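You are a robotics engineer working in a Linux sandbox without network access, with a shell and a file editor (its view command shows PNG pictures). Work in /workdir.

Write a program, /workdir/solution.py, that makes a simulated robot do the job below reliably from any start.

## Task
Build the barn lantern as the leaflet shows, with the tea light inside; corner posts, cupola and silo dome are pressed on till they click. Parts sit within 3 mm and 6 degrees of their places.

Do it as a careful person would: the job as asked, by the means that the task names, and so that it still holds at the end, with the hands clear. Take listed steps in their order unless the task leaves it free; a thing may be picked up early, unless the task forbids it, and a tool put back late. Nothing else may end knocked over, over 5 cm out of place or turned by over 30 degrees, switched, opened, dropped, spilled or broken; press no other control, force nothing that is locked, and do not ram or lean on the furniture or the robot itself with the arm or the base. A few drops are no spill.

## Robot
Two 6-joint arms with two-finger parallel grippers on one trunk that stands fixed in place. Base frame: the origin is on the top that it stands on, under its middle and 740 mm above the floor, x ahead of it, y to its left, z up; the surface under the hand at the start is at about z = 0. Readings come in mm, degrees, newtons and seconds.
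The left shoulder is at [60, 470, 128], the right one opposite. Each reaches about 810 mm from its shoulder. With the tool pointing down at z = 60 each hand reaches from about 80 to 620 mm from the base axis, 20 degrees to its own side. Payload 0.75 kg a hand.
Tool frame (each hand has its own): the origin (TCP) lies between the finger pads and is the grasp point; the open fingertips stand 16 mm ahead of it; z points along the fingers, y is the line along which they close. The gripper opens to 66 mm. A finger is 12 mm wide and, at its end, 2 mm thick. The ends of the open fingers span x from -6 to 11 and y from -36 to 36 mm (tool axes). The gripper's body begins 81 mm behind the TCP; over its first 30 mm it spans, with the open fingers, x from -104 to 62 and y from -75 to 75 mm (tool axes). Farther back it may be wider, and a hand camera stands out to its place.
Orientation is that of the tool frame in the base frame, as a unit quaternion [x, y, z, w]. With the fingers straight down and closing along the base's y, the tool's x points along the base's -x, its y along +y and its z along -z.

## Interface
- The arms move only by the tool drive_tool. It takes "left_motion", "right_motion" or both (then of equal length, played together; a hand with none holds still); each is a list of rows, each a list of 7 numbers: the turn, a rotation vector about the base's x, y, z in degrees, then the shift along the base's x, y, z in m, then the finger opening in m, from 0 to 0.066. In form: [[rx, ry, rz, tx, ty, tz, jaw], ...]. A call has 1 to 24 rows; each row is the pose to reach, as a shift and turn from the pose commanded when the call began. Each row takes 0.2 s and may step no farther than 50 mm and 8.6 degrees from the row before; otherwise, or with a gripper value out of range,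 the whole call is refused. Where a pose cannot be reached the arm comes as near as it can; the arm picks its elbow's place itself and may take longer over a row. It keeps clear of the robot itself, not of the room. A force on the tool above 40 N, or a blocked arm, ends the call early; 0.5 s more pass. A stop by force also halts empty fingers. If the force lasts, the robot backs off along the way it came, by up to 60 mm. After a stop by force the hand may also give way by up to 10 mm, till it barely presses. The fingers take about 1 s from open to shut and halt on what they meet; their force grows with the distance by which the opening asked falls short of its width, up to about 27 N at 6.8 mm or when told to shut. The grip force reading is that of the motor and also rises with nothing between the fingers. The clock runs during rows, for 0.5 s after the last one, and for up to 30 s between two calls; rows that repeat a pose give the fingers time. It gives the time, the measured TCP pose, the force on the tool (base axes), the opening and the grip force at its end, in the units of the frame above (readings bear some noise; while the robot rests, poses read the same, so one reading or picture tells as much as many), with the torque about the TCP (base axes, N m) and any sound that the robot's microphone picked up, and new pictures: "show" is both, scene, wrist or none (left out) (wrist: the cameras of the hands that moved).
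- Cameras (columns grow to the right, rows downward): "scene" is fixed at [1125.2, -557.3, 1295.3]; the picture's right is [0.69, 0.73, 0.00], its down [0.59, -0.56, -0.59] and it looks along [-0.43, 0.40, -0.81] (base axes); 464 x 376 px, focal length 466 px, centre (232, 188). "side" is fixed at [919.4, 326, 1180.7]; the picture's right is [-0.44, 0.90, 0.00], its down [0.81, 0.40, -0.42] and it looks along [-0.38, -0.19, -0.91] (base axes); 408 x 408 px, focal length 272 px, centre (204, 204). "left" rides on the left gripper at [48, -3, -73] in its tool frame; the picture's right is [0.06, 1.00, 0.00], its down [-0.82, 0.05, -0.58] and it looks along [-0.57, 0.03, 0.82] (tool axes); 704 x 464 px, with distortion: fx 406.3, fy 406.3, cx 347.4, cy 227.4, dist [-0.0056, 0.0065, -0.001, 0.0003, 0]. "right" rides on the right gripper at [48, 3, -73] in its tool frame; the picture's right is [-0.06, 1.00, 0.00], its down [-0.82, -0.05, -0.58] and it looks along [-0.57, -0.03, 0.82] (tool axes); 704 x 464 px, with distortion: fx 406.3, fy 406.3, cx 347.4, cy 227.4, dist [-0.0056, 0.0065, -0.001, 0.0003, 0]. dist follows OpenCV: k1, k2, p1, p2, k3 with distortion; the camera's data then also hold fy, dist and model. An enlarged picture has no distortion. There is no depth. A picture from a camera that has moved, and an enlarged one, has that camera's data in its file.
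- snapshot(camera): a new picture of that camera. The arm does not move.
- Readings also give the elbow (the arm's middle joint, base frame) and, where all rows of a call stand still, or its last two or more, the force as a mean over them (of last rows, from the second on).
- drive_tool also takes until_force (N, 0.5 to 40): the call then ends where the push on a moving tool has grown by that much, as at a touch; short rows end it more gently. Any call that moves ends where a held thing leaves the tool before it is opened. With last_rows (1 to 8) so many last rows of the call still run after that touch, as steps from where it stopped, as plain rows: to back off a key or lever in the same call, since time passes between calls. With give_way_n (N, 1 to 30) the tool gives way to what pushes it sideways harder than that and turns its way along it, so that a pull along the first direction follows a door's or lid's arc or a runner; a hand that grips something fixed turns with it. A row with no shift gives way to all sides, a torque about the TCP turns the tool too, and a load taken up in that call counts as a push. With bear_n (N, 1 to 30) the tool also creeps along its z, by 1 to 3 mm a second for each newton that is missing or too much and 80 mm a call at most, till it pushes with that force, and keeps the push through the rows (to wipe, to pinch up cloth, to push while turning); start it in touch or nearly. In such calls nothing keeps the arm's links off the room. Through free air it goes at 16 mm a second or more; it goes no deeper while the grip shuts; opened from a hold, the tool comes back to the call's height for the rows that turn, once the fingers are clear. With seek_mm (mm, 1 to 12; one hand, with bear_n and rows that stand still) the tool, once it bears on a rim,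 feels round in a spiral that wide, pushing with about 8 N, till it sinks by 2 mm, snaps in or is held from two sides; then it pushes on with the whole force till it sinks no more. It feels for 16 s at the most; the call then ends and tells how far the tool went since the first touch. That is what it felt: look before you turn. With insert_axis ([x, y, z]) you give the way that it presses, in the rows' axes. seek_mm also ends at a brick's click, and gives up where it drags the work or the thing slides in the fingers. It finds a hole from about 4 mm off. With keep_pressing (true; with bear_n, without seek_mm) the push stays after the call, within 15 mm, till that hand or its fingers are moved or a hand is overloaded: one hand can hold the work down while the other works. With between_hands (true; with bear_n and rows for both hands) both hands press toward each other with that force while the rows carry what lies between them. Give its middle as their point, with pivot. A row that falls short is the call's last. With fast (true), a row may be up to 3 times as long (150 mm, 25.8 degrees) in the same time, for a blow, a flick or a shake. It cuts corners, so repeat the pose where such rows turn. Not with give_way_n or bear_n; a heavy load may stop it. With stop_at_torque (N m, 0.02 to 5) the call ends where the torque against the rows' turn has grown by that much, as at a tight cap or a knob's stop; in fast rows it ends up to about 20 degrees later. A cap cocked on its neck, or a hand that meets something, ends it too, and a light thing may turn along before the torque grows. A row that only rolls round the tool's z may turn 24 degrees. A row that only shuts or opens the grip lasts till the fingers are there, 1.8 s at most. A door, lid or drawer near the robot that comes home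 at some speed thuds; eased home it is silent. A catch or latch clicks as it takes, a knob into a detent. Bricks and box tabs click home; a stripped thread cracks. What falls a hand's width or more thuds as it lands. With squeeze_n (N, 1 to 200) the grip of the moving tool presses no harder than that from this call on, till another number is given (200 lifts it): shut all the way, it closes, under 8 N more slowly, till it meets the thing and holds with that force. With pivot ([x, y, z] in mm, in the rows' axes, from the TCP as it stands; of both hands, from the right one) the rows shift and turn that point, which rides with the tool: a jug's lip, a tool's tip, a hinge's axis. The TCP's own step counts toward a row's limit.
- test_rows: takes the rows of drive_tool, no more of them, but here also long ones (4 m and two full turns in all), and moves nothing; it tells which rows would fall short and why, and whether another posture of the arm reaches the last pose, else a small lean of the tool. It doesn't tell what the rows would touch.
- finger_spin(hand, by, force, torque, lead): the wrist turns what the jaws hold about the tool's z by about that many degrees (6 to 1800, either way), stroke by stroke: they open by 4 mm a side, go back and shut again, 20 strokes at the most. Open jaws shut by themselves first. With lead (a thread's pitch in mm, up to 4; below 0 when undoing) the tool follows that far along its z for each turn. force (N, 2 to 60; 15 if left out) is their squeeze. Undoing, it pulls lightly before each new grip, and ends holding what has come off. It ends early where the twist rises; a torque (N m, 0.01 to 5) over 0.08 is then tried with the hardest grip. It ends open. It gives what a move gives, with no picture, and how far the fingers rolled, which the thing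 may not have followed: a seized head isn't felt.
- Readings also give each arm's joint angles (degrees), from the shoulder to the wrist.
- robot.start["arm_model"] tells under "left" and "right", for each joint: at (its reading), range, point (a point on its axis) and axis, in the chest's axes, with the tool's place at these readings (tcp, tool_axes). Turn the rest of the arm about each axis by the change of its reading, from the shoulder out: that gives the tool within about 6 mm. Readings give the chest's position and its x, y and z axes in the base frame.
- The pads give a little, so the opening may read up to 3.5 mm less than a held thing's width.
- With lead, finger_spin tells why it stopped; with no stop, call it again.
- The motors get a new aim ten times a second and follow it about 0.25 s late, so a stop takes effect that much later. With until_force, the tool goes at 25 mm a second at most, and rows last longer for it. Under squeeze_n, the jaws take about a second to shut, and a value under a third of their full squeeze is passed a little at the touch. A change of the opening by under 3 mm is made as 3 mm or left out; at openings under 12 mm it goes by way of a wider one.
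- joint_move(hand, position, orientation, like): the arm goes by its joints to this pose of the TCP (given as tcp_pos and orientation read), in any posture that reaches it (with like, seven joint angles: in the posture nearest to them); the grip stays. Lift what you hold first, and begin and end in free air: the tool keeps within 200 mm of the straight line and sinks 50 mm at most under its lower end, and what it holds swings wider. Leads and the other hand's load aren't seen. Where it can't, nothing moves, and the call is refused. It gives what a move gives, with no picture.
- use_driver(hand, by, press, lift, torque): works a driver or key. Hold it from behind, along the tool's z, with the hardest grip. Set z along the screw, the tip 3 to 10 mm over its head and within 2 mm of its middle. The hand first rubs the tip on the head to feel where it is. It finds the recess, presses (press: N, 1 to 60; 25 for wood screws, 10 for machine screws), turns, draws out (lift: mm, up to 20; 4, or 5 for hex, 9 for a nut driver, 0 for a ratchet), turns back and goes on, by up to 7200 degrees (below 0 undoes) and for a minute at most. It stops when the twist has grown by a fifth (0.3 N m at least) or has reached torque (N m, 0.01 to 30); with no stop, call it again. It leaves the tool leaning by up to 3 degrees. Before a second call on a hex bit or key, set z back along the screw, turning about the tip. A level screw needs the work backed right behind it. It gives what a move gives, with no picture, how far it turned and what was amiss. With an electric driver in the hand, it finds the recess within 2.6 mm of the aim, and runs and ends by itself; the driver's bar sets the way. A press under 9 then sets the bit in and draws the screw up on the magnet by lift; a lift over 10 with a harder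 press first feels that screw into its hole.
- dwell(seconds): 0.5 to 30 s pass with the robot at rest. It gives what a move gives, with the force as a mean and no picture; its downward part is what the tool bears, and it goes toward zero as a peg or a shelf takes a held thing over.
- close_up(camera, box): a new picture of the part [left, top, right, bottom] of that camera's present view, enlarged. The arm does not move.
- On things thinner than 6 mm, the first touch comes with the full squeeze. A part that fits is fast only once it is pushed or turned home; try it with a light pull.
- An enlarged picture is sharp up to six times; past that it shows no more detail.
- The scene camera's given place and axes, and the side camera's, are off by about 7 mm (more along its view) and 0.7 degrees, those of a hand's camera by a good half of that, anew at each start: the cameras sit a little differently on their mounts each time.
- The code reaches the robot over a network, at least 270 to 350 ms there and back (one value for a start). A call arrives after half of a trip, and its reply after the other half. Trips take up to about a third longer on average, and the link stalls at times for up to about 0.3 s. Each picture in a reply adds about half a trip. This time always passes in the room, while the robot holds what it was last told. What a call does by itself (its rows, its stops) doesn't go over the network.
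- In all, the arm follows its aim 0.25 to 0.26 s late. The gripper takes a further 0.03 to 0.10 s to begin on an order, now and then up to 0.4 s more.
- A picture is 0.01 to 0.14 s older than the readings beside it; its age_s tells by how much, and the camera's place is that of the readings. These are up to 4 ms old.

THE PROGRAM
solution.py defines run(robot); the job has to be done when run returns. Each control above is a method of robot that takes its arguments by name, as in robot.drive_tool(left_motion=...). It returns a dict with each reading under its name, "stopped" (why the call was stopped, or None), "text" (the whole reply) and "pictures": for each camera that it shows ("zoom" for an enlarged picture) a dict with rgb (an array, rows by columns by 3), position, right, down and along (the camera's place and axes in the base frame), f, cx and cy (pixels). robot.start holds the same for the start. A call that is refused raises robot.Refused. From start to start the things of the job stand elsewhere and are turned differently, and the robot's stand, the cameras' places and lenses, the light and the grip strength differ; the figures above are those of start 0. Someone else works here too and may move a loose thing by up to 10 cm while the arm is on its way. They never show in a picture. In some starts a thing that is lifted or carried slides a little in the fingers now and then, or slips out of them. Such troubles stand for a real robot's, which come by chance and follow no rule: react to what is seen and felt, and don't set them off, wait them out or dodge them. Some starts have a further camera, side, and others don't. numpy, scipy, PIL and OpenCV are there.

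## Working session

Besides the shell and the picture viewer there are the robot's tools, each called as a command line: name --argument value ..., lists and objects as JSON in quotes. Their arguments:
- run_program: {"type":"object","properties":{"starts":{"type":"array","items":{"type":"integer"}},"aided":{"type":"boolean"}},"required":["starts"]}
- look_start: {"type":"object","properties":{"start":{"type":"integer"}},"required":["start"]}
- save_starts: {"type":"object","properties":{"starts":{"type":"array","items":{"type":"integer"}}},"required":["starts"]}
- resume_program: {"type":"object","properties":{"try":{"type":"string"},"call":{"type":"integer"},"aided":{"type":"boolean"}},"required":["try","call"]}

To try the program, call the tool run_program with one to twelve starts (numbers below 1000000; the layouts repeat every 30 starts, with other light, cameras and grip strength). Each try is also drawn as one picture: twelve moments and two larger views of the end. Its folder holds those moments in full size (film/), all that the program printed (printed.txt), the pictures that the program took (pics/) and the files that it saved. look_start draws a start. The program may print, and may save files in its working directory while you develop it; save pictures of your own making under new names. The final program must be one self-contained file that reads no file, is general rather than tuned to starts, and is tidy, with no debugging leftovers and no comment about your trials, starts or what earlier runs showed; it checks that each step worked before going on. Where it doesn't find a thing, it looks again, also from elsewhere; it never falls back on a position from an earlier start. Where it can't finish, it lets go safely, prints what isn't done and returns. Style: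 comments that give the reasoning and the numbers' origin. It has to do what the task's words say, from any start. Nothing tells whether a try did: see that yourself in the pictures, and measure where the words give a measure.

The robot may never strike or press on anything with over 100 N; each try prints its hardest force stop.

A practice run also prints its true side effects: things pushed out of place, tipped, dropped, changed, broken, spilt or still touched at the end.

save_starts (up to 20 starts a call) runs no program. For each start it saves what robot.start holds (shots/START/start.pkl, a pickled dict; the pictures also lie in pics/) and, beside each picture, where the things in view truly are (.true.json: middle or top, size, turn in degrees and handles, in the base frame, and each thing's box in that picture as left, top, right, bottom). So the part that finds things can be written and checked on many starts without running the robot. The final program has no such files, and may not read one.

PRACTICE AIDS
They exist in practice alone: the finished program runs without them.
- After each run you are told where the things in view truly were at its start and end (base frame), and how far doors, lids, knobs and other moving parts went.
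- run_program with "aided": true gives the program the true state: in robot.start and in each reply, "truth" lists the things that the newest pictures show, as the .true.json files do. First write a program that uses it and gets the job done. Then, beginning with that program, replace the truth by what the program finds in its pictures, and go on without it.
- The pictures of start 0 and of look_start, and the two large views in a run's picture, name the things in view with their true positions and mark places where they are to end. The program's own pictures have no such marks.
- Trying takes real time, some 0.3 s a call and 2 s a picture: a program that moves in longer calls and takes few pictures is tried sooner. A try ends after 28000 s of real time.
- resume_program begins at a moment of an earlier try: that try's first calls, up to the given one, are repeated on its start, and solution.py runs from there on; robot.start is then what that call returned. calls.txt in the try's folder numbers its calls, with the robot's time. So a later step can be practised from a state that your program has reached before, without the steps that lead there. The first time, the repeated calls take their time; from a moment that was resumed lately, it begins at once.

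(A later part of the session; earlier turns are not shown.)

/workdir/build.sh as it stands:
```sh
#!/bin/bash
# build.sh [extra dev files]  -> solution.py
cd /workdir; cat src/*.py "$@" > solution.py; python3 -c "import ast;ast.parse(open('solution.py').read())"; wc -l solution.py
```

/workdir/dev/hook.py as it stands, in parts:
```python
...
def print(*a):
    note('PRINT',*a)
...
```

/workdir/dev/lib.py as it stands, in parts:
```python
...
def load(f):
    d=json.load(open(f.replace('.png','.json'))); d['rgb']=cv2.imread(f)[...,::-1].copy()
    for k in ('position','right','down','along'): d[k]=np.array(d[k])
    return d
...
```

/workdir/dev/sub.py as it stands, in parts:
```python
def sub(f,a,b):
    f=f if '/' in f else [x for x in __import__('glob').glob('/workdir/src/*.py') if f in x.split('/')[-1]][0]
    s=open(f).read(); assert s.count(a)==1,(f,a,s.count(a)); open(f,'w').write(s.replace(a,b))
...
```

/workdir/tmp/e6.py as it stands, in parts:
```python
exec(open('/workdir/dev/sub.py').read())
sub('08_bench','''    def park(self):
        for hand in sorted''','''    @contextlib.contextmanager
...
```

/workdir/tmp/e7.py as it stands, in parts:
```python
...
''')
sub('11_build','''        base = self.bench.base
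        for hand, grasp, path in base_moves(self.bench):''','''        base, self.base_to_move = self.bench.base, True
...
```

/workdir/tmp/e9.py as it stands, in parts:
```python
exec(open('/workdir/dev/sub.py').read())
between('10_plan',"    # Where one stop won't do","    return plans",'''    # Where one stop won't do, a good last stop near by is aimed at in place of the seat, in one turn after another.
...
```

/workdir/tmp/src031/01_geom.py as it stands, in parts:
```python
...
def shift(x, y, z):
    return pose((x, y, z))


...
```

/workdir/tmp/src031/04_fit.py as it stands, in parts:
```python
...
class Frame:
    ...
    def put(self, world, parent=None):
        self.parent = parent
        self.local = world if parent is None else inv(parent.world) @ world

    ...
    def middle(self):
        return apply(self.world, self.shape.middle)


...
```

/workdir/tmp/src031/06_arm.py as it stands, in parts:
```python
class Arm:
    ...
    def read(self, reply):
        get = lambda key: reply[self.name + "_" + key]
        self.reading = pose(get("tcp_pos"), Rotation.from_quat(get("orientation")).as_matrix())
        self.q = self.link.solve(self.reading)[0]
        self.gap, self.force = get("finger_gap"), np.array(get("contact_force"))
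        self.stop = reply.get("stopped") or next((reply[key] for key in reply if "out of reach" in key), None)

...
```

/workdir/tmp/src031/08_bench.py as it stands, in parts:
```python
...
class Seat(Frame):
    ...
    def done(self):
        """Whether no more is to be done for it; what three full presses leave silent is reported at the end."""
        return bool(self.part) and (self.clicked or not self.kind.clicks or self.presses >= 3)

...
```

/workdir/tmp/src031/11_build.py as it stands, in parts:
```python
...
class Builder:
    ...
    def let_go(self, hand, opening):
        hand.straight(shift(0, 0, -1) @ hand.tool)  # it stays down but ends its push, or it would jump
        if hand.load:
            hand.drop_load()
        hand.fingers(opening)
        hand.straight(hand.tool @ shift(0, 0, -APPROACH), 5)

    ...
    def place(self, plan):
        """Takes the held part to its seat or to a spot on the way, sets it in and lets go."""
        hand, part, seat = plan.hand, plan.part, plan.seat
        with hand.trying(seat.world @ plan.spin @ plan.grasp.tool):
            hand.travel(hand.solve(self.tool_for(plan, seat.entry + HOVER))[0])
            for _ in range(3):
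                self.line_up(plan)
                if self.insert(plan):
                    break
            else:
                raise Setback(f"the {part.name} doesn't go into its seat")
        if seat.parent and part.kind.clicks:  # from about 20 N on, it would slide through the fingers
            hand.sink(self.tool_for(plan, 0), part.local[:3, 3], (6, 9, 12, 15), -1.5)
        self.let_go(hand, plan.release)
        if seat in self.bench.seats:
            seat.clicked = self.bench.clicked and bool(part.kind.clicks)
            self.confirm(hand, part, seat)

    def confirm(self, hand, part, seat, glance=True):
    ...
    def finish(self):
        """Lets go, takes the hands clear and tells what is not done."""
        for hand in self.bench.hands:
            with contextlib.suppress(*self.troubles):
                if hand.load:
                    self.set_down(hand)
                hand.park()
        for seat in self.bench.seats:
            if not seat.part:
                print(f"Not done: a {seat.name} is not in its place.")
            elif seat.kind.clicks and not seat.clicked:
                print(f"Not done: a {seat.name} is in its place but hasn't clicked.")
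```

```bash
cd /workdir && mv tmp/src031 tmp/src032; for s in 20 25 26 28 57; do echo == $s; grep -E "PRINT|TRAY|STOP|SEEK|EXC|FAILED|PRESS" runs/032_start$s/notes.txt | cut -c1-170; done; grep -h "CARRY.*\(cupola\|tea\)" runs/032_start{20,50,80,25,55,28,58}/notes.txt | cut -c1-150
```

```text
== 20
 116  275.7   gauge dome FAILED ag 0.60 v4 t6 chg [ 0. -0.  0.  0.  0.  0.] err [-5.7  5.9 -1.9] tilt 8/14
 276  574.9 PRESS post
 870 1561.1 PRINT Setback: no hand can take the cupola to its seat.
 881 1598.0 PRINT Setback: no hand can take the cupola to its seat.
 892 1633.6 PRINT Setback: no hand can take the cupola to its seat.
 903 1668.2 PRINT Setback: no hand can take the cupola to its seat.
 914 1703.5 PRINT Setback: no hand can take the cupola to its seat.
== 25
 111  276.3   gauge dome FAILED ag 0.62 v4 t6 chg [ 0. -0. -0.  0.  0.  0.] err [-4.2 -4.6 -2.7] tilt 4/18
 156  416.4 PRINT Setback: no hand can take the tea light to its seat.
 165  472.9 PRINT Setback: no hand can take the tea light to its seat.
 175  530.4 PRINT Setback: no hand can take the tea light to its seat.
 184  586.3 PRINT Setback: no hand can take the tea light to its seat.
 364  968.0 PRESS post
 608 1403.5 PRESS post
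== 26
 309  624.2 PRESS post
 333  660.5 STOP stopped in row 1 (right hand): the force on the tool passed its limit at 44 N (the readings are from after the stop); the commanded pose is now the measu
 342  665.4 PRESS post
 366  696.8 STOP stopped in row 1 (right hand): the force on the tool passed its limit at 40 N (the readings are from after the stop); the commanded pose is now the measu
 375  701.4 PRESS post
 400  730.5 STOP stopped in row 1 (right hand): the force on the tool passed its limit at 40 N (the readings are from after the stop); the commanded pose is now the measu
 483  840.4 PRESS post
 577  989.9 PRESS post
1097 1849.6 PRINT Setback: the left hand finds no free way.
1141 1919.5   gauge cupola FAILED ag 0.75 v4 t7 chg [ 0.  0. -0.  0. -0. -0.] err [-4.9  1.3 -1. ] tilt 78/81 seat [ 2.1 -1.9  1.7 -0.5 -0.4  0. ] base [0. 0. 0.]
1486 2524.5 PRINT Not done: a post is in its place but hasn't clicked.
== 28
 154  393.7 PRINT Setback: no hand can take the tea light to its seat.
 165  425.8 PRINT Setback: no hand can take the tea light to its seat.
 177  459.9 PRINT Setback: no hand can take the tea light to its seat.
 450  926.4 PRESS post
 596 1143.6 PRESS post
1281 2322.8   gauge dome FAILED ag 0.62 v4 t6 chg [0. 0. 0. 0. 0. 0.] err [ 3.3  3.1 -5.8] tilt 0/0 seat [-0.2  0.4 -4.2  0.   0.2  0. ] base [0. 0. 0.]
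1292 2353.7   gauge dome FAILED ag 0.60 v4 t6 chg [0. 0. 0. 0. 0. 0.] err [ 3.3  3.1 -5.8] tilt 0/0 seat [-0.2  0.4 -4.2  0.   0.2  0. ] base [0. 0. 0.]
1299 2372.0   gauge dome FAILED ag 0.67 v4 t6 chg [0. 0. 0. 0. 0. 0.] err [ 3.3  3.1 -5.8] tilt 0/0 seat [-0.2  0.4 -4.2  0.   0.2  0. ] base [0. 0. 0.]
1299 2372.0 PRINT Setback: the dome doesn't sit in its place.
1309 2423.6   gauge dome FAILED ag 0.59 v4 t6 chg [0. 0. 0. 0. 0. 0.] err [ 3.3  3.1 -5.8] tilt 0/0
1367 2523.8 PRESS dome
== 57
 445  849.7 PRESS post
 838 1509.2   gauge cupola FAILED ag 0.19 v4 t7 chg [0. 0. 0. 0. 0. 0.] err [45.7 42.3  7.6] tilt 77/79
 838 1509.2 PRINT Setback: the cupola is no longer where it was.
 841 1518.0 SEEK cupola
 157  401.2 CARRY tea light right cost 0.06 slant 0 from [ 582. -312.   28.] to [378. -28.  25.] 
 925 1738.9 CARRY cupola left cost 7.19 slant 100 from [311. 143.  14.] to [330. 350.  15.] DETOUR
 986 1852.3 CARRY cupola left cost 2.69 slant 50 from [328. 351.  14.] to [378. -29. 152.] 
 148  387.7 CARRY tea light right cost 0.06 slant 0 from [ 582. -313.   27.] to [380. -28.  25.] 
 947 1758.3 CARRY cupola left cost 7.19 slant 100 from [311. 144.  14.] to [330. 350.  15.] DETOUR
1008 1874.6 CARRY cupola left cost 2.98 slant 50 from [331. 349.  14.] to [379. -27. 152.] 
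 143  378.6 CARRY tea light right cost 0.06 slant 0 from [ 582. -314.   27.] to [379. -29.  25.] 
 900 1706.3 CARRY cupola left cost 7.09 slant 95 from [311. 142.  14.] to [330. 350.  15.] DETOUR
 958 1822.1 CARRY cupola left cost 2.77 slant 50 from [329. 351.  13.] to [379. -28. 152.] 
 194  642.9 CARRY tea light right cost 7.23 slant 40 from [626. -29.  27.] to [ 480. -150.   26.] DETOUR
 251  749.1 CARRY tea light right cost 4.61 slant 45 from [ 482. -150.   26.] to [407. 122.  25.] 
 997 2063.1 CARRY cupola left cost 3.21 slant 75 from [247. 438.  14.] to [455. 475.  23.] DETOUR
1043 2143.7 CARRY cupola left cost 3.06 slant 35 from [456. 474.  22.] to [398. 132. 152.] 
 180  597.4 CARRY tea light right cost 7.53 slant 40 from [626. -29.  27.] to [381. 115.  25.] 
 948 2011.5 CARRY cupola left cost 3.21 slant 75 from [247. 438.  14.] to [455. 475.  23.] DETOUR
 997 2098.2 CARRY cupola left cost 3.07 slant 40 from [455. 474.  22.] to [390. 125. 152.] 
 189  493.1 CARRY tea light right cost 7.58 slant 65 from [676. -60.  24.] to [ 280. -325.   19.] DETOUR
 243  595.5 CARRY tea light right cost 4.80 slant 60 from [ 278. -323.   17.] to [401. -29.  25.] 
 985 1782.7 CARRY cupola left cost 4.16 slant 125 from [271. 253.  11.] to [480. 400.  23.] DETOUR
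1041 1891.7 CARRY cupola left cost 3.17 slant 45 from [478. 402.  23.] to [402. -28. 152.] 
 179  479.0 CARRY tea light right cost 7.67 slant 65 from [676. -60.  24.] to [ 505. -325.   27.] DETOUR
 234  583.5 CARRY tea light right cost 4.75 slant 45 from [ 508. -323.   26.] to [401. -30.  25.] 
 954 1801.2 CARRY cupola left cost 4.15 slant 125 from [271. 253.  10.] to [480. 400.  23.] DETOUR
1005 1906.5 CARRY cupola left cost 3.18 slant 45 from [478. 402.  22.] to [399. -29. 152.] 
```

```bash
cd /workdir && awk '$1>=255 && $1<=412' runs/032_start26/notes.txt | cut -c1-260; python3 - <<'E'
import pickle
L=pickle.load(open('/workdir/runs/032_start26/log.pkl','rb'))
last=None
for e in L[200:640]:
    if e.get('heard'): print(e['n'],'heard',e['heard'])
    t=[(t['centre'],t['yaw'],t.get('tilt')) for t in e.get('truth') or [] if 'post' in t['name'] and t['centre'][0]<480 and t['centre'][2]<50]
    if t and t!=last and e['n']<420: print(e['n'],t); last=t
E
```

```text
 256  544.3   aim post [-0.  -0.4  0.1] pts 416 0.93
 259  547.8   aim post [ 0.1 -0.5 -0.1] pts 531 0.94
 261  552.1   picked post gap 13.30 off [ 0.4 -0.   1.2]
 277  596.6   gauge post  ag 0.94 v6 t2 chg [-0.  -0.  -0.9  0.   0.1  0.1] err [-4.3  1.3 -0. ] tilt 0/0 seat [-0.5 -0.3 22.9 -0.1  0.  -0.3] base [-0.1  0.2  0.1]
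 282  600.5   gauge post  ag 0.93 v4 t2 chg [-0.2 -0.  -0.2 -0.   0.   0.1] err [-4.6  1.9 -0.2] tilt 0/0 seat [ 1.   0.9 13.7 -0.1 -0.  -0.2] base [0.2 0.1 0. ]
 288  608.8   sink  (0.2 0.1 10.4) (1.2 0.7 9.4) (1.7 0.9 8.8) (1.7 0.9 8.7) (-0.0 0.7 7.3 p1) (-0.1 0.7 4.0 p1) f3
 292  612.8   sink  (-0.1 0.7 4.0) (0.5 0.8 2.4 p1) (0.9 0.7 1.8 p1) (0.8 0.8 1.1 p3) (0.9 0.8 0.9 p3) f9
 296  612.8   gauge post  ag 0.93 v4 t2 chg [-0.1  0.  -0.  -0.4  0.   0. ] err [-3.9  2.4 -0.1] tilt 0/0 seat [ 0.4 -0.2  0.9 -0.2  0.1 -0.2] base [ 0.  -0.4  0.1]
 300  619.2   sink  (0.2 0.5 0.9) (0.1 0.4 0.3 p6) (0.1 0.4 0.3 p9) (0.1 0.6 0.3 p12) (0.1 0.5 0.2 p15) f18
 307  624.2   gauge post  ag 0.94 v4 t2 chg [ 0.1 -0.  -0.   0.  -0.2 -0.2] err [-3.9  2.3  0.3] tilt 0/0 seat [ 0.1 -0.   0.3 -0.   0.1 -0.1] base [ 0.2 -0.1  0. ]
 307  624.2 DONE post [ 0.1 -0.   0.3 -0.   0.1 -0.1]
 307  624.2 STEP post 4
 309  624.2 PRESS post
 315  639.7   aim post [ 0.1 -0.   0.1] pts 470 0.89
 318  643.0   aim post [ 0.2 -0.1  0.1] pts 446 0.86
 333  660.5 STOP stopped in row 1 (right hand): the force on the tool passed its limit at 44 N (the readings are from after the stop); the commanded pose is now the measured one
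 340  665.4   gauge post  ag 0.88 v4 t5 chg [ 0.3 -0.6  0.6  0.1  0.1 -0.1] err [-3.5  1.7  0.9] tilt 0/0 seat [ 0.1 -0.1  0.9  0.1  0.  -0.1] base [-0.6 -0.2 -0.1]
 340  665.4 DONE post [ 0.1 -0.1  0.9  0.1  0.  -0.1]
 340  665.4 STEP post 4
 342  665.4 PRESS post
 346  674.3   aim post [-0.2  0.2 -0.1] pts 487 0.89
 350  678.4   aim post [-0.2  0.3 -0.1] pts 434 0.88
 366  696.8 STOP stopped in row 1 (right hand): the force on the tool passed its limit at 40 N (the readings are from after the stop); the commanded pose is now the measured one
 373  701.4   gauge post  ag 0.89 v4 t2 chg [-0.3  0.4  0.2  0.2 -0.2  0.1] err [-3.8  2.1  1.1] tilt 0/0 seat [-0.2  0.1  1.  -0.1 -0.1 -0.1] base [ 0.9 -0.1  0. ]
 373  701.4 DONE post [-0.2  0.1  1.  -0.1 -0.1 -0.1]
 373  701.4 STEP post 4
 375  701.4 PRESS post
 379  707.2   aim post [0.  0.  0.1] pts 478 0.88
 382  710.3   aim post [-0.  -0.1  0. ] pts 443 0.88
 400  730.5 STOP stopped in row 1 (right hand): the force on the tool passed its limit at 40 N (the readings are from after the stop); the commanded pose is now the measured one
 407  735.1   gauge post  ag 0.87 v4 t2 chg [ 0.1 -0.1  0.1  0.  -0.   0.1] err [-3.7  2.   1.1] tilt 0/0 seat [-0.2  0.2  1.1 -0.2 -0.2 -0. ] base [-0.1 -0.1  0. ]
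 407  735.1 DONE post [-0.2  0.2  1.1 -0.2 -0.2 -0. ]
 407  735.1 STEP post 3
288 [([357.0, -55.0, 46.0], -86.0, 0)]
289 [([357.0, -55.0, 45.0], -86.0, 0)]
290 [([357.0, -55.0, 44.0], -86.0, 0)]
291 [([357.0, -56.0, 43.0], -86.0, 0)]
292 [([357.0, -55.0, 43.0], -86.0, 0)]
296 [([357.0, -56.0, 43.0], -86.0, 0)]
297 [([357.0, -56.0, 42.0], -86.0, 0)]
506 heard snap
595 heard snap
```

```bash
cd /workdir && cat > tmp/clk.py <<'E'
import pickle,glob,collections,numpy as np
tot=collections.Counter()
for f in sorted(glob.glob('runs/0[23]*/log.pkl')):
    L=pickle.load(open(f,'rb'))
    N=open(f.replace('log.pkl','notes.txt')).read()
    if 'DONE fence' not in N: continue
    sn=[e['n'] for e in L if e.get('heard') and 'snap' in str(e['heard'])]
    other=collections.Counter(str(e['heard']) for e in L if e.get('heard') and 'snap' not in str(e['heard']))
    tot[len(sn)]+=1
    if len(sn)!=6 or other: print(f.split('/')[1],sn,dict(other),'stops',N.count('STOP stopped'))
print(tot)
L=pickle.load(open('runs/032_start26/log.pkl','rb'))
for n in (297,506): print(L[n]['text'][:900]); print()
E
python3 tmp/clk.py
```

```text
032_start26 [506, 595, 664, 1202, 1395] {} stops 3
Counter({6: 75, 5: 1})
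clock: 616.0
left_tcp_pos: [199.9, 43.2, 300.2]
left_orientation: [0.121, 0.972, -0.149, 0.133]
left_contact_force: [3.2, -10.3, 6.2]
left_moment: [0.13, 0.1, -0.05]
left_finger_gap: 65.8
left_grasp_force: 0.0
left_joint angles: [75.2, 4.1, 0.0, 74.2, -7.7, 80.0, 60.9]
left_elbow: [81.0, 392.2, 423.0]
right_tcp_pos: [355.6, -51.7, 70.6]
right_orientation: [0.993, 0.046, -0.103, 0.016]
right_contact_force: [4.9, 6.1, 13.3]
right_moment: [-0.29, 0.07, -0.04]
right_finger_gap: 13.0
right_grasp_force: 33.0
right_joint angles: [51.7, 42.4, 0.0, 55.9, 7.7, 90.9, -134.1]
right_elbow: [211.9, -276.9, 308.9]
right joints allow a turn about the tool's z of: [310.0, -40.0]
chest position: [-0.1, 0.1, 128.0]
chest axes: [[1.0, 0.0, 0.0001], [0.0, 1.0, 0.0], [-0.0001, 0.0, 1.0]]

clock: 881.4
left_tcp_pos: [444.1, 30.5, 98.0]
left_orientation: [0.364, 0.913, -0.068, 0.169]
left_contact_force: [-4.1, 5.5, 19.1]
left_moment: [-0.06, -0.09, -0.03]
left_finger_gap: 0.0
left_grasp_force: 24.3
left_joint angles: [49.6, 34.3, 0.0, 66.8, -2.6, 58.1, 7.1]
left_elbow: [201.0, 303.9, 342.0]
right_tcp_pos: [327.6, -517.4, 282.0]
right_orientation: [-0.001, 1.0, 0.0, 0.003]
right_contact_force: [-5.5, 1.8, -5.9]
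right_moment: [0.08, -0.09, -0.07]
right_finger_gap: 65.5
right_grasp_force: 0.0
right_joint angles: [-10.1, -15.9, 0.0, 96.5, 0.0, 99.1, -10.2]
right_elbow: [35.0, -466.1, 432.9]
left joints allow a turn about the tool's z of: [180.0, -160.0]
chest position: [-0.1, 0.1, 128.0]
chest axes: [[1.0, 0.0, 0.0003], [0.0, 1.0, 0.0], [-0.0003, 0.0, 1.0]]
heard: snap
stops so far: 3, the hardest at 44 N
```

```bash
cd /workdir && sed -n 295,303p runs/032_start26/calls.txt; cat > solution.py <<'E'
def run(robot):
    def show(r):
        t=robot.snapshot(camera="scene").get("truth") or []
        print(r["right_tcp_pos"], r["right_contact_force"], r.get("heard"), [(x["name"][-4:],x["centre"],x.get("tilt")) for x in t if ("post" in x["name"] and x["centre"][0]<400) or "base" in x["name"]])
    for dz in (3,3,3,3,3,3,-3,-3,-3,-3,-3,-3,-2,-2):
        show(robot.drive_tool(right_motion=[[0,0,0,0,0,dz/1000,0]]*2))
E
```

```text
295 614.1 s snapshot
296 614.5 s close_up
297 616.0 s drive_tool
298 617.0 s drive_tool
299 618.2 s drive_tool
300 619.2 s drive_tool
301 620.2 s drive_tool
302 621.4 s drive_tool
303 624.2 s drive_tool
```

resume_program --try "032_start26" --call 300 --aided true

```text
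start 26: the program ran to its end; ended at 643 s after 28 calls; force stops 0; side effects: bl post2 is still touched; picture: runs/033_start26/film.png
truly, at the start (base frame, mm): barn yard base middle [473.0, 74.0, 7.0], turned -88.0 degrees; led tea light middle [593.0, -90.0, 27.0], turned -71.0 degrees; barn side wall middle [526.0, -156.0, 40.0], turned 106.0 degrees; barn side wall middle [540.0, 278.0, 40.0], turned 89.0 degrees; barn door wall middle [521.0, -289.0, 60.0], turned 106.0 degrees; barn rear wall middle [502.0, 405.0, 60.0], turned 89.0 degrees; barn roof middle [422.0, -205.0, 43.0], turned 106.0 degrees; fish weather vane middle [364.0, 204.0, 15.0], turned -12.0 degrees; barn silo middle [377.0, 468.0, 58.0], turned -130.0 degrees; picket fence middle [465.0, 274.0, 28.0], turned 89.0 degrees; barn corner post middle [636.0, -291.0, 45.0], turned 106.0 degrees; barn corner post middle [612.0, 436.0, 45.0], turned 89.0 degrees; barn corner post middle [621.0, -238.0, 45.0], turned 106.0 degrees; barn corner post middle [611.0, 381.0, 45.0], turned 89.0 degrees; barn cupola middle [323.0, 329.0, 14.0], turned 89.0 degrees; silo dome middle [655.0, 327.0, 19.0], turned 42.0 degrees
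truly, at the end (base frame, mm): barn yard base middle [397.0, 14.0, 7.0], turned 94.0 degrees; led tea light middle [399.0, -13.0, 24.0], turned -39.0 degrees; barn side wall middle [526.0, -156.0, 40.0], turned 106.0 degrees; barn side wall middle [540.0, 278.0, 40.0], turned 89.0 degrees; barn door wall middle [521.0, -289.0, 60.0], turned 106.0 degrees; barn rear wall middle [502.0, 405.0, 60.0], turned 89.0 degrees; barn roof middle [422.0, -205.0, 43.0], turned 106.0 degrees; fish weather vane middle [364.0, 204.0, 15.0], turned -12.0 degrees; barn silo middle [377.0, 468.0, 58.0], turned -130.0 degrees; picket fence middle [465.0, 274.0, 28.0], turned 89.0 degrees; barn corner post middle [636.0, -291.0, 45.0], turned 106.0 degrees; barn corner post middle [612.0, 436.0, 45.0], turned 89.0 degrees; barn corner post middle [356.0, -59.0, 42.0], turned -86.0 degrees; barn corner post middle [611.0, 381.0, 45.0], turned 89.0 degrees; barn cupola middle [323.0, 329.0, 14.0], turned 89.0 degrees; silo dome middle [655.0, 327.0, 19.0], turned 42.0 degrees
[355.7, -51.9, 70.3] [-5.2, -5.6, 12.9] None [('base', [399.0, 17.0, 7.0], 0), ('post', [357.0, -56.0, 42.0], 0)]
[355.7, -51.9, 70.3] [-4.3, -5.3, 10.1] None [('base', [399.0, 17.0, 7.0], 0), ('post', [357.0, -56.0, 42.0], 0)]
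[355.7, -52.0, 70.3] [-4.9, -5.6, 7.4] None [('base', [398.0, 17.0, 7.0], 0), ('post', [357.0, -56.0, 42.0], 0)]
[355.6, -52.0, 70.3] [-4.5, -6.2, 4.5] None [('base', [398.0, 17.0, 7.0], 0), ('post', [357.0, -56.0, 42.0], 0)]
[355.1, -53.1, 70.6] [-4.7, -5.1, 2.2] None [('base', [398.0, 16.0, 7.0], 0), ('post', [357.0, -57.0, 42.0], 0)]
[354.2, -54.5, 70.3] [-7.0, -8.9, -1.5] None [('base', [397.0, 14.0, 7.0], 0), ('post', [356.0, -59.0, 42.0], 0)]
[354.2, -54.5, 70.3] [0.0, 1.0, 4.9] None [('base', [397.0, 14.0, 7.0], 0), ('post', [356.0, -59.0, 42.0], 0)]
[354.2, -54.5, 70.3] [4.9, 6.0, 10.2] None [('base', [397.0, 14.0, 7.0], 0), ('post', [356.0, -59.0, 42.0], 0)]
[354.1, -54.5, 70.2] [4.9, 5.0, 14.7] None [('base', [397.0, 14.0, 7.0], 0), ('post', [356.0, -59.0, 42.0], 0)]
[354.1, -54.5, 70.2] [3.5, 4.2, 16.4] None [('base', [397.0, 14.0, 7.0], 0), ('post', [356.0, -59.0, 42.0], 0)]
[354.1, -54.5, 70.2] [3.7, 3.2, 17.9] None [('base', [397.0, 14.0, 7.0], 0), ('post', [356.0, -59.0, 42.0], 0)]
[354.1, -54.4, 70.1] [2.1, 1.3, 20.6] None [('base', [397.0, 14.0, 7.0], 0), ('post', [356.0, -59.0, 42.0], 0)]
[354.2, -54.4, 70.1] [1.4, 1.3, 21.2] None [('base', [397.0, 14.0, 7.0], 0), ('post', [356.0, -59.0, 42.0], 0)]
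[354.6, -54.3, 69.6] [1.5, -0.2, 23.5] None [('base', [397.0, 14.0, 7.0], 0), ('post', [356.0, -59.0, 42.0], 0)]
```

```bash
cd /workdir && sed -i 's/for dz in .*/for dz in (9,9,3,3,3,3,3,3,3):/' solution.py
```

```text
(no output)
```

resume_program --try "032_start26" --call 300 --aided true

```text
start 26: the program ran to its end; ended at 634 s after 18 calls; force stops 0; side effects: bl post2 is still touched; picture: runs/034_start26/film.png
truly, at the start (base frame, mm): barn yard base middle [473.0, 74.0, 7.0], turned -88.0 degrees; led tea light middle [593.0, -90.0, 27.0], turned -71.0 degrees; barn side wall middle [526.0, -156.0, 40.0], turned 106.0 degrees; barn side wall middle [540.0, 278.0, 40.0], turned 89.0 degrees; barn door wall middle [521.0, -289.0, 60.0], turned 106.0 degrees; barn rear wall middle [502.0, 405.0, 60.0], turned 89.0 degrees; barn roof middle [422.0, -205.0, 43.0], turned 106.0 degrees; fish weather vane middle [364.0, 204.0, 15.0], turned -12.0 degrees; barn silo middle [377.0, 468.0, 58.0], turned -130.0 degrees; picket fence middle [465.0, 274.0, 28.0], turned 89.0 degrees; barn corner post middle [636.0, -291.0, 45.0], turned 106.0 degrees; barn corner post middle [612.0, 436.0, 45.0], turned 89.0 degrees; barn corner post middle [621.0, -238.0, 45.0], turned 106.0 degrees; barn corner post middle [611.0, 381.0, 45.0], turned 89.0 degrees; barn cupola middle [323.0, 329.0, 14.0], turned 89.0 degrees; silo dome middle [655.0, 327.0, 19.0], turned 42.0 degrees
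truly, at the end (base frame, mm): barn yard base middle [393.0, 8.0, 15.0], turned 95.0 degrees; led tea light middle [396.0, -18.0, 33.0], turned -39.0 degrees; barn side wall middle [526.0, -156.0, 40.0], turned 106.0 degrees; barn side wall middle [540.0, 278.0, 40.0], turned 89.0 degrees; barn door wall middle [521.0, -289.0, 60.0], turned 106.0 degrees; barn rear wall middle [502.0, 405.0, 60.0], turned 89.0 degrees; barn roof middle [422.0, -205.0, 43.0], turned 106.0 degrees; fish weather vane middle [364.0, 204.0, 15.0], turned -12.0 degrees; barn silo middle [377.0, 468.0, 58.0], turned -130.0 degrees; picket fence middle [465.0, 274.0, 28.0], turned 89.0 degrees; barn corner post middle [636.0, -291.0, 45.0], turned 106.0 degrees; barn corner post middle [612.0, 436.0, 45.0], turned 89.0 degrees; barn corner post middle [354.0, -64.0, 55.0], turned -86.0 degrees; barn corner post middle [611.0, 381.0, 45.0], turned 89.0 degrees; barn cupola middle [323.0, 329.0, 14.0], turned 89.0 degrees; silo dome middle [655.0, 327.0, 19.0], turned 42.0 degrees
[355.7, -51.9, 70.3] [-3.9, -5.8, 7.9] None [('base', [399.0, 17.0, 7.0], 0), ('post', [357.0, -56.0, 42.0], 0)]
[354.9, -53.8, 70.6] [-5.9, -8.6, 0.0] None [('base', [397.0, 15.0, 7.0], 0), ('post', [356.0, -58.0, 42.0], 0)]
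[354.1, -55.0, 70.6] [-7.0, -9.1, -1.3] None [('base', [397.0, 14.0, 7.0], 0), ('post', [356.0, -59.0, 43.0], 0)]
[354.0, -56.1, 71.9] [-6.9, -7.8, -1.6] None [('base', [396.0, 13.0, 8.0], 0), ('post', [355.0, -60.0, 44.0], 1)]
[354.0, -56.5, 72.1] [-5.1, -8.0, -2.4] None [('base', [396.0, 12.0, 8.0], 1), ('post', [355.0, -61.0, 44.0], 1)]
[353.3, -57.6, 75.6] [-8.2, -10.8, -4.1] None [('base', [395.0, 10.0, 10.0], 2), ('post', [354.0, -63.0, 48.0], 2)]
[353.3, -57.5, 78.6] [-7.8, -11.7, -4.1] None [('base', [394.0, 9.0, 12.0], 3), ('post', [354.0, -63.0, 51.0], 2)]
[352.9, -58.0, 79.7] [-7.4, -10.0, -4.7] None [('base', [394.0, 8.0, 12.0], 3), ('post', [354.0, -63.0, 52.0], 3)]
[353.0, -57.8, 82.7] [-7.8, -10.9, -4.8] None [('base', [393.0, 8.0, 15.0], 3), ('post', [354.0, -64.0, 55.0], 3)]
```

```bash
cd /workdir && ./build.sh; awk '$1>=1235 && $1<=1400' runs/032_start28/notes.txt | cut -c1-230; ls runs/032_start28/ov_12[7-9]* runs/032_start28/ov_13[0-6]*; for f in runs/0[23]*/notes.txt; do grep -E "PRESS|CARRY" $f | awk -v f=$f '$3=="PRESS" && p=="PRESS"{print f,$0} {p=$3}'; done
```

```text
2319 solution.py
1237 2257.4   aim dome [0.2 0.4 0.2] pts 302 0.93
1239 2262.5   picked dome gap 43.50 off [-0.6 -1.   0.5]
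1252 2294.1   gauge dome  ag 0.96 v6 t2 chg [-0.8 -0.  -0.1  0.5  0.4  0.1] err [ 3.7  2.6 -0.1] tilt 0/0 seat [ 0.5 -0.4 21.3  0.1  0.7  0. ] base [-0.   0.2 -0.1]
1257 2298.7   gauge dome  ag 0.95 v4 t2 chg [-0.1  0.   0.1 -0.2 -0.4  0.1] err [ 3.2  2.7 -0.1] tilt 1/1 seat [-0.3  1.3 10.4  0.3 -0.7 -0. ] base [ 0.  -0.1  0. ]
1263 2307.6   sink  (-0.4 -0.6 9.6) (-0.6 0.1 7.6) (-0.3 -0.2 7.1) (-0.5 -0.2 5.9) (-0.2 -0.5 3.3) (-0.3 -0.4 1.3) f5
1265 2309.7   sink  (-0.3 -0.4 1.3) (-0.1 -0.5 1.2 p1) (-0.1 -0.5 1.3 p3) f1
1269 2309.7   gauge dome  ag 0.97 v4 t2 chg [ 0.1  0.2 -0.   0.1  0.1 -0.3] err [ 3.4  3.  -0.3] tilt 0/0 seat [-0.3  0.2  1.3  0.1  0.2  0. ] base [-0.1 -0.2  0. ]
1274 2317.7   sink  (-0.2 -0.3 1.3) (-0.5 -0.4 1.4 p6) (-0.3 -0.5 1.3 p9) (-0.3 -0.5 1.3 p12) (-0.5 -0.5 -0.7 p15) (-0.5 0.1 -4.4 p15) f17
1281 2322.8   gauge dome FAILED ag 0.62 v4 t6 chg [0. 0. 0. 0. 0. 0.] err [ 3.3  3.1 -5.8] tilt 0/0 seat [-0.2  0.4 -4.2  0.   0.2  0. ] base [0. 0. 0.]
1292 2353.7   gauge dome FAILED ag 0.60 v4 t6 chg [0. 0. 0. 0. 0. 0.] err [ 3.3  3.1 -5.8] tilt 0/0 seat [-0.2  0.4 -4.2  0.   0.2  0. ] base [0. 0. 0.]
1299 2372.0   gauge dome FAILED ag 0.67 v4 t6 chg [0. 0. 0. 0. 0. 0.] err [ 3.3  3.1 -5.8] tilt 0/0 seat [-0.2  0.4 -4.2  0.   0.2  0. ] base [0. 0. 0.]
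1299 2372.0 PRINT Setback: the dome doesn't sit in its place.
1301 2382.9 STEP dome 1
1309 2423.6   gauge dome FAILED ag 0.59 v4 t6 chg [0. 0. 0. 0. 0. 0.] err [ 3.3  3.1 -5.8] tilt 0/0
1309 2423.6   locate dome 0.98 [376.  60. 110.] err [3.2 3.1 0.1] tilt 0/0
1309 2423.6   gauge dome  ag 0.98 v4 t2 chg [-0.   0.2  0.5 -0.   0.  -0. ] err [3.1 3.3 0.6] tilt 0/0
1309 2423.6 CARRY dome left cost 1.68 slant 0 from [376.  60. 111.] to [377.  60. 108.] 
1314 2453.5   aim dome [-0.2 -0.6  0.4] pts 289 0.94
1317 2456.6   aim dome [-0.3 -0.6  0.2] pts 301 0.96
1321 2463.9   picked dome gap 42.30 off [ 0.5 -0.5  0.5]
1334 2491.6   gauge dome  ag 0.95 v6 t2 chg [-0.6  0.4  0.1  0.6 -0.6 -0.8] err [ 3.   2.6 -0.3] tilt 1/1 seat [ 0.6 -0.9 20.1 -0.5  0.8 -0. ] base [-0.1  0.5  0. ]
1339 2496.6   gauge dome  ag 0.95 v4 t2 chg [ 0.1 -0.1 -0.2 -0.1  0.2  0.9] err [ 4.   2.2 -0.2] tilt 0/1 seat [-0.8  0.4 11.3 -0.1 -0.3  0. ] base [ 0.  -0.1 -0. ]
1347 2507.9   sink  (-0.3 0.4 9.4) (0.1 -0.9 9.1) (-0.5 -1.1 7.8) (0.5 -0.1 6.1) (0.9 0.0 5.4) (0.2 0.0 3.6) (0.4 -0.2 2.6) f2
1350 2511.2   sink  (0.4 -0.2 2.6) (0.4 -0.1 1.7 p1) (0.5 -0.2 1.7 p1) (0.6 -0.5 1.5 p3) f11
1354 2511.2   gauge dome  ag 0.93 v4 t2 chg [-0.  -0.   0.   0.2  0.7 -0.8] err [ 4.1  2.6 -0.2] tilt 0/0 seat [-0.6 -0.1  1.3  0.4  0.4  0. ] base [ 0.2 -0.1 -0. ]
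1358 2518.4   sink  (0.1 -0.6 1.3) (0.1 -0.4 1.4 p6) (0.3 -0.4 1.2 p9) (0.1 -0.3 1.3 p12) (0.0 -0.3 0.8 p15) f13
1365 2523.8   gauge dome  ag 0.97 v4 t2 chg [-0.6  0.5  0.6  0.5  0.1  1.4] err [3.5 2.1 0.1] tilt 0/0 seat [0.2 0.1 1.3 0.3 0.2 0. ] base [-0.2  0.2 -0. ]
1365 2523.8 DONE dome [0.2 0.1 1.3 0.3 0.2 0. ]
1365 2523.8 STEP dome 1
1367 2523.8 PRESS dome
1372 2537.0   aim dome [-0.1 -0.1  0.3] pts 273 0.94
1375 2540.4   aim dome [-0.1  0.1  0.5] pts 244 0.95
1386 2553.9 TEXT heard: snap
1386 2553.9   sink CLICK (0.3 0.5 2.8) (-0.0 0.9 0.9) ..4.. (-0.2 0.3 -0.4 p8) (0.2 0.1 -0.6 p11) (0.2 -0.1 -0.8 p14) (-0.0 -0.6 -1.6 p17) f15
1389 2558.9 DONE dome clicked
1389 2558.9 STEP fence 1
1399 2575.2   gauge fence  ag 0.87 v4 t2 chg [-0.7  0.6 -0.   0.5  1.2 -0. ] err [ 2.3  2.5 -0.4] tilt 0/0
1399 2575.2 CARRY fence left cost 2.38 slant 25 from [416. 245.  28.] to [446.  64.  26.] 
runs/032_start28/ov_1281_dome.jpg
runs/032_start28/ov_1292_dome.jpg
runs/032_start28/ov_1299_dome.jpg
runs/032_start28/ov_1309_dome.jpg
runs/032_start28/ov_1334_dome.jpg
runs/032_start28/ov_1339_dome.jpg
runs/032_start28/ov_1354_dome.jpg
runs/032_start28/ov_1365_dome.jpg
runs/032_start26/notes.txt  342  665.4 PRESS post
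runs/032_start26/notes.txt  375  701.4 PRESS post
```

```bash
cd /workdir && awk '$1>=1060 && $1<=1160' runs/032_start26/notes.txt | cut -c1-200; grep -h "PRINT" runs/02[5-9]*/notes.txt runs/032*/notes.txt | cut -c13-90 | sort | uniq -c | sort -rn | head -40
```

```text
1060 1768.5   sink  (-0.1 -0.9 4.5) (-1.3 -1.1 -0.1 p1) (-0.7 -0.7 -0.3 p1) (-0.4 -0.4 -0.3 p3) (-0.3 -0.3 -0.4 p5) (-0.2 -0.2 -0.4 p7) f10
1064 1768.5   gauge roof  ag 0.92 v4 t2 chg [ 0.   0.  -0.3 -0.4 -0.2  0.1] err [-3.7  1.8  0.5] tilt 0/0 seat [-0.4  0.5 -0.   0.1  0.1 -0.1] base [ 0.1 -0.1  0. ]
1071 1776.0   gauge roof  ag 0.93 v4 t2 chg [-0.3  0.   0.   0.3  0.1 -0.1] err [-3.9  1.7  0.4] tilt 0/0 seat [-0.2  0.6 -0.1  0.   0.  -0. ] base [-0.1  0.1 -0. ]
1071 1776.0 DONE roof [-0.2  0.6 -0.1  0.   0.  -0. ]
1071 1776.0 STEP cupola 1
1082 1808.6   gauge cupola  ag 0.95 v4 t2 chg [-0.1 -0.   0.1  1.4 -0.2 -0.2] err [-4.9  1.6 -0.3] tilt 79/79
1082 1808.6 CARRY cupola left cost 3.65 slant 80 from [318. 331.  14.] to [255. 375.  15.] DETOUR
1087 1833.2   aim cupola [ 0.3 -0.3  0.1] pts 739 0.95
1091 1837.5   aim cupola [ 0.1 -0.   0. ] pts 766 0.94
1095 1843.8   picked cupola gap 26.50 off [-0.5 -0.5  0.3]
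1097 1849.6 PRINT Setback: the left hand finds no free way.
1106 1872.1   base at [395.  18.   7.] 94 chg [-0.  -0.4  0.   0.  -0.  -0.1] err [-3.2  1.9  0.2] tilt 0/0
1119 1899.4   gauge cupola  ag 0.93 v6 t2 chg [ 0.4 -0.  -0.5 -1.2  0.3  0.3] err [-4.9  1.4 -0.6] tilt 78/78 seat [-19.7  -1.6   6.4   0.   -0.3  -0. ] base [0. 0. 0.]
1124 1903.1   gauge cupola  ag 0.94 v4 t7 chg [-0.2  0.1  0.7 -2.   3.4  0.5] err [-5.3  1.8 -0.5] tilt 75/78 seat [-7.4 -2.1  2.6  0.3 -3.3 -0. ] base [0. 0. 0.]
1135 1917.3   sink  (0.4 -1.0 11.2) (1.2 -1.4 8.0) (1.3 -1.0 5.1) (1.7 -2.3 4.1) (0.1 -1.5 -0.9) f2
1137 1919.5   sink  (0.1 -1.5 -0.9) (2.1 -2.0 -1.6) (2.2 -2.2 -1.7 p1) f18
1141 1919.5   gauge cupola FAILED ag 0.75 v4 t7 chg [ 0.  0. -0.  0. -0. -0.] err [-4.9  1.3 -1. ] tilt 78/81 seat [ 2.1 -1.9  1.7 -0.5 -0.4  0. ] base [0. 0. 0.]
1154 1952.2   gauge cupola  ag 0.93 v4 t2 chg [-1.4  4.9  1.2  7.6  1.7  6. ] err [-4.3  2.1 -0.4] tilt 79/79
1154 1952.2 CARRY cupola left cost 3.56 slant 50 from [257. 378.  14.] to [396. -10. 152.] 
1159 1975.8   aim cupola [-0.2  0.1 -0.1] pts 733 0.96
     24 PRINT Setback: no hand can take the tea light to its seat.
     15 PRINT Setback: no hand can take the cupola to its seat.
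     10 PRINT Setback: something keeps the fingers from the cupola.
      8 PRINT Setback: the left arm has stopped: row 14 (row 14: the arm would meet th
      4 PRINT Setback: no hand can take the vane to its seat.
      3 PRINT Setback: the vane is no longer where it was.
      2 PRINT Setback: the seat of the vane has got out of reach.
      2 PRINT Not done: a vane is not in its place.
      2 PRINT Not done: a silo is not in its place.
      2 PRINT Not done: a fence is not in its place.
      2 PRINT Not done: a dome is not in its place.
      1 PRINT Setback: the tea light is no longer where it was.
      1 PRINT Setback: the roof has slipped out of the right hand.
      1 PRINT Setback: the left hand finds no free way.
      1 PRINT Setback: the left arm has stopped: row 7 (row 7: joint 5 at its end (1 i
      1 PRINT Setback: the fingers have shut to 0 mm, which isn't the base.
      1 PRINT Setback: the dome has slipped out of the left hand.
      1 PRINT Setback: the dome doesn't sit in its place.
      1 PRINT Setback: the cupola is no longer where it was.
      1 PRINT Setback: the base is not to be seen.
      1 PRINT Setback: the base is no longer where it was.
      1 PRINT Setback: something keeps the fingers from the base.
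      1 PRINT Not done: a post is in its place but hasn't clicked.
      1 PRINT Not done: a cupola is not in its place.
      1 PRINT Giving up: the vane can't be fitted.
      1 PRINT Giving up: the cupola can't be fitted.
```

```bash
cd /workdir && python3 - <<'E'
exec(open('dev/sub.py').read())
sub('11_build','''        self.let_go(hand, plan.release)
        if seat in self.bench.seats:
''','''        self.let_go(hand, plan.release)
        if seat in self.bench.seats:
            slid = max(seat.middle[2] - part.middle[2], 0)  # any deeper than its seat, the fingers went without it
            part.put(shift(0, 0, slid) @ part.world)
''')
sub('08_bench','''what three full presses leave silent is reported at the end."""
        return bool(self.part) and (self.clicked or not self.kind.clicks or self.presses >= 3)''','''what two full presses leave silent is reported at the end."""
        return bool(self.part) and (self.clicked or not self.kind.clicks or self.presses >= 2)''')
sub('11_build','''print(f"Not done: a {seat.name} is in its place but hasn't clicked.")''','''print(f"Perhaps not done: a {seat.name} is in its place, but no click was heard from it.")''')
E
./build.sh; awk 'length>120' solution.py | wc -l; cat > tmp/unused.py <<'E'
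import ast,collections,re
src=open('solution.py').read(); t=ast.parse(src)
names=collections.Counter()
for n in ast.walk(t):
    if isinstance(n,ast.Name) and isinstance(n.ctx,ast.Load): names[n.id]+=1
    if isinstance(n,ast.Attribute) and isinstance(n.ctx,ast.Load): names[n.attr]+=1
for n in ast.walk(t):
    if isinstance(n,(ast.FunctionDef,ast.ClassDef)) and not names[n.name] and n.name not in('__init__','run'): print('unused def',n.name)
    if isinstance(n,ast.Name) and isinstance(n.ctx,ast.Store) and not names[n.id] and n.id!='_': print('unused name',n.id,n.lineno)
    if isinstance(n,ast.Attribute) and isinstance(n.ctx,ast.Store) and not names[n.attr]: print('unused attr',n.attr,n.lineno)
    if isinstance(n,ast.alias) and not names[(n.asname or n.name)]: print('unused import',n.name)
E
python3 tmp/unused.py; grep -n -i -E "#.*(trial|start [0-9]|run |tried|debug|todo|earlier run)" solution.py; cat src/02_shape.py | head -60
```

```text
2321 solution.py
0
778:    for frame in cameras:  # this is only a trial


# ----------------------------------------------------------------------------
# Shapes: the lines that a camera sees, and convex pieces that hide or collide
# ----------------------------------------------------------------------------

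def circle(r, x=0.0, y=0.0, n=40):
    a = np.arange(n) * 2 * np.pi / n
    return np.c_[x + r * np.cos(a), y + r * np.sin(a)]


def oblong(w, h, x=0.0, y=0.0):
    return np.array([(-1, -1), (1, -1), (1, 1), (-1, 1)]) * (w / 2, h / 2) + (x, y)


def span(x0, x1, y0, y1):
    return oblong(x1 - x0, y1 - y0, (x0 + x1) / 2, (y0 + y1) / 2)


def mirrored(half):
    """A closed outline from its right half, given from the bottom up."""
    return np.array(list(half) + [(-x, z) for x, z in half[::-1] if x > 0], float)


def lattice(*axes):
    return np.stack(np.meshgrid(*axes, indexing="ij"), -1).reshape(-1, len(axes)).astype(float)


def steps(reach, step):
    return step * np.arange(-round(reach / step), round(reach / step) + 1)


class Shape:
    CREASE = np.cos(np.radians(20))  # a flatter bend shows only as an outline

    def __init__(self):
        self.lines = np.zeros((0, 13))  # two ends, two face normals, 1 for a crease or paint
        self.pieces = []                # the corners of each convex piece

    def draw(self, a, b, n1, n2, crease=None):
        a, b, n1, n2 = np.broadcast_arrays(*np.atleast_2d(a, b, n1, n2))
        crease = (n1 * n2).sum(1) < self.CREASE if crease is None else np.full(len(a), crease)
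        self.lines = np.vstack([self.lines, np.c_[a, b, n1, n2, crease]])

    def paint(self, outline, T):
        """A figure in the xy plane of T that is seen from its +z side."""
        P = apply(T, np.c_[outline, np.zeros(len(outline))])
        self.draw(P, np.roll(P, -1, 0), T[:3, 2], T[:3, 2], True)

    def loft(self, *levels, T=np.eye(4), drawn=True, solid=True, crease=None):
        """The convex piece through outlines given as (outline, height)."""
        points = apply(T, np.vstack([np.c_[o, np.full(len(o), z)] for o, z in levels]))
        if solid:
            self.pieces.append(points)
        if drawn:
            hull = ConvexHull(points)
            normals = hull.equations[:, :3]
            bent = (normals[:, None] * normals[hull.neighbors]).sum(2) < 0.99999
            i, k = np.nonzero(bent & (hull.neighbors > np.arange(len(normals))[:, None]))
            self.draw(points[hull.simplices[i, k - 1]], points[hull.simplices[i, k - 2]],
```

```bash
cd /workdir && sed -i 's/# this is only a trial/# the match may be a false one, so the cameras keep their poses/' src/04_fit.py && ./build.sh && awk 'length>120' solution.py | wc -l; mkdir -p tmp/src035 && cp src/*.py solution.py tmp/src035/
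```

```text
2321 solution.py
0
```

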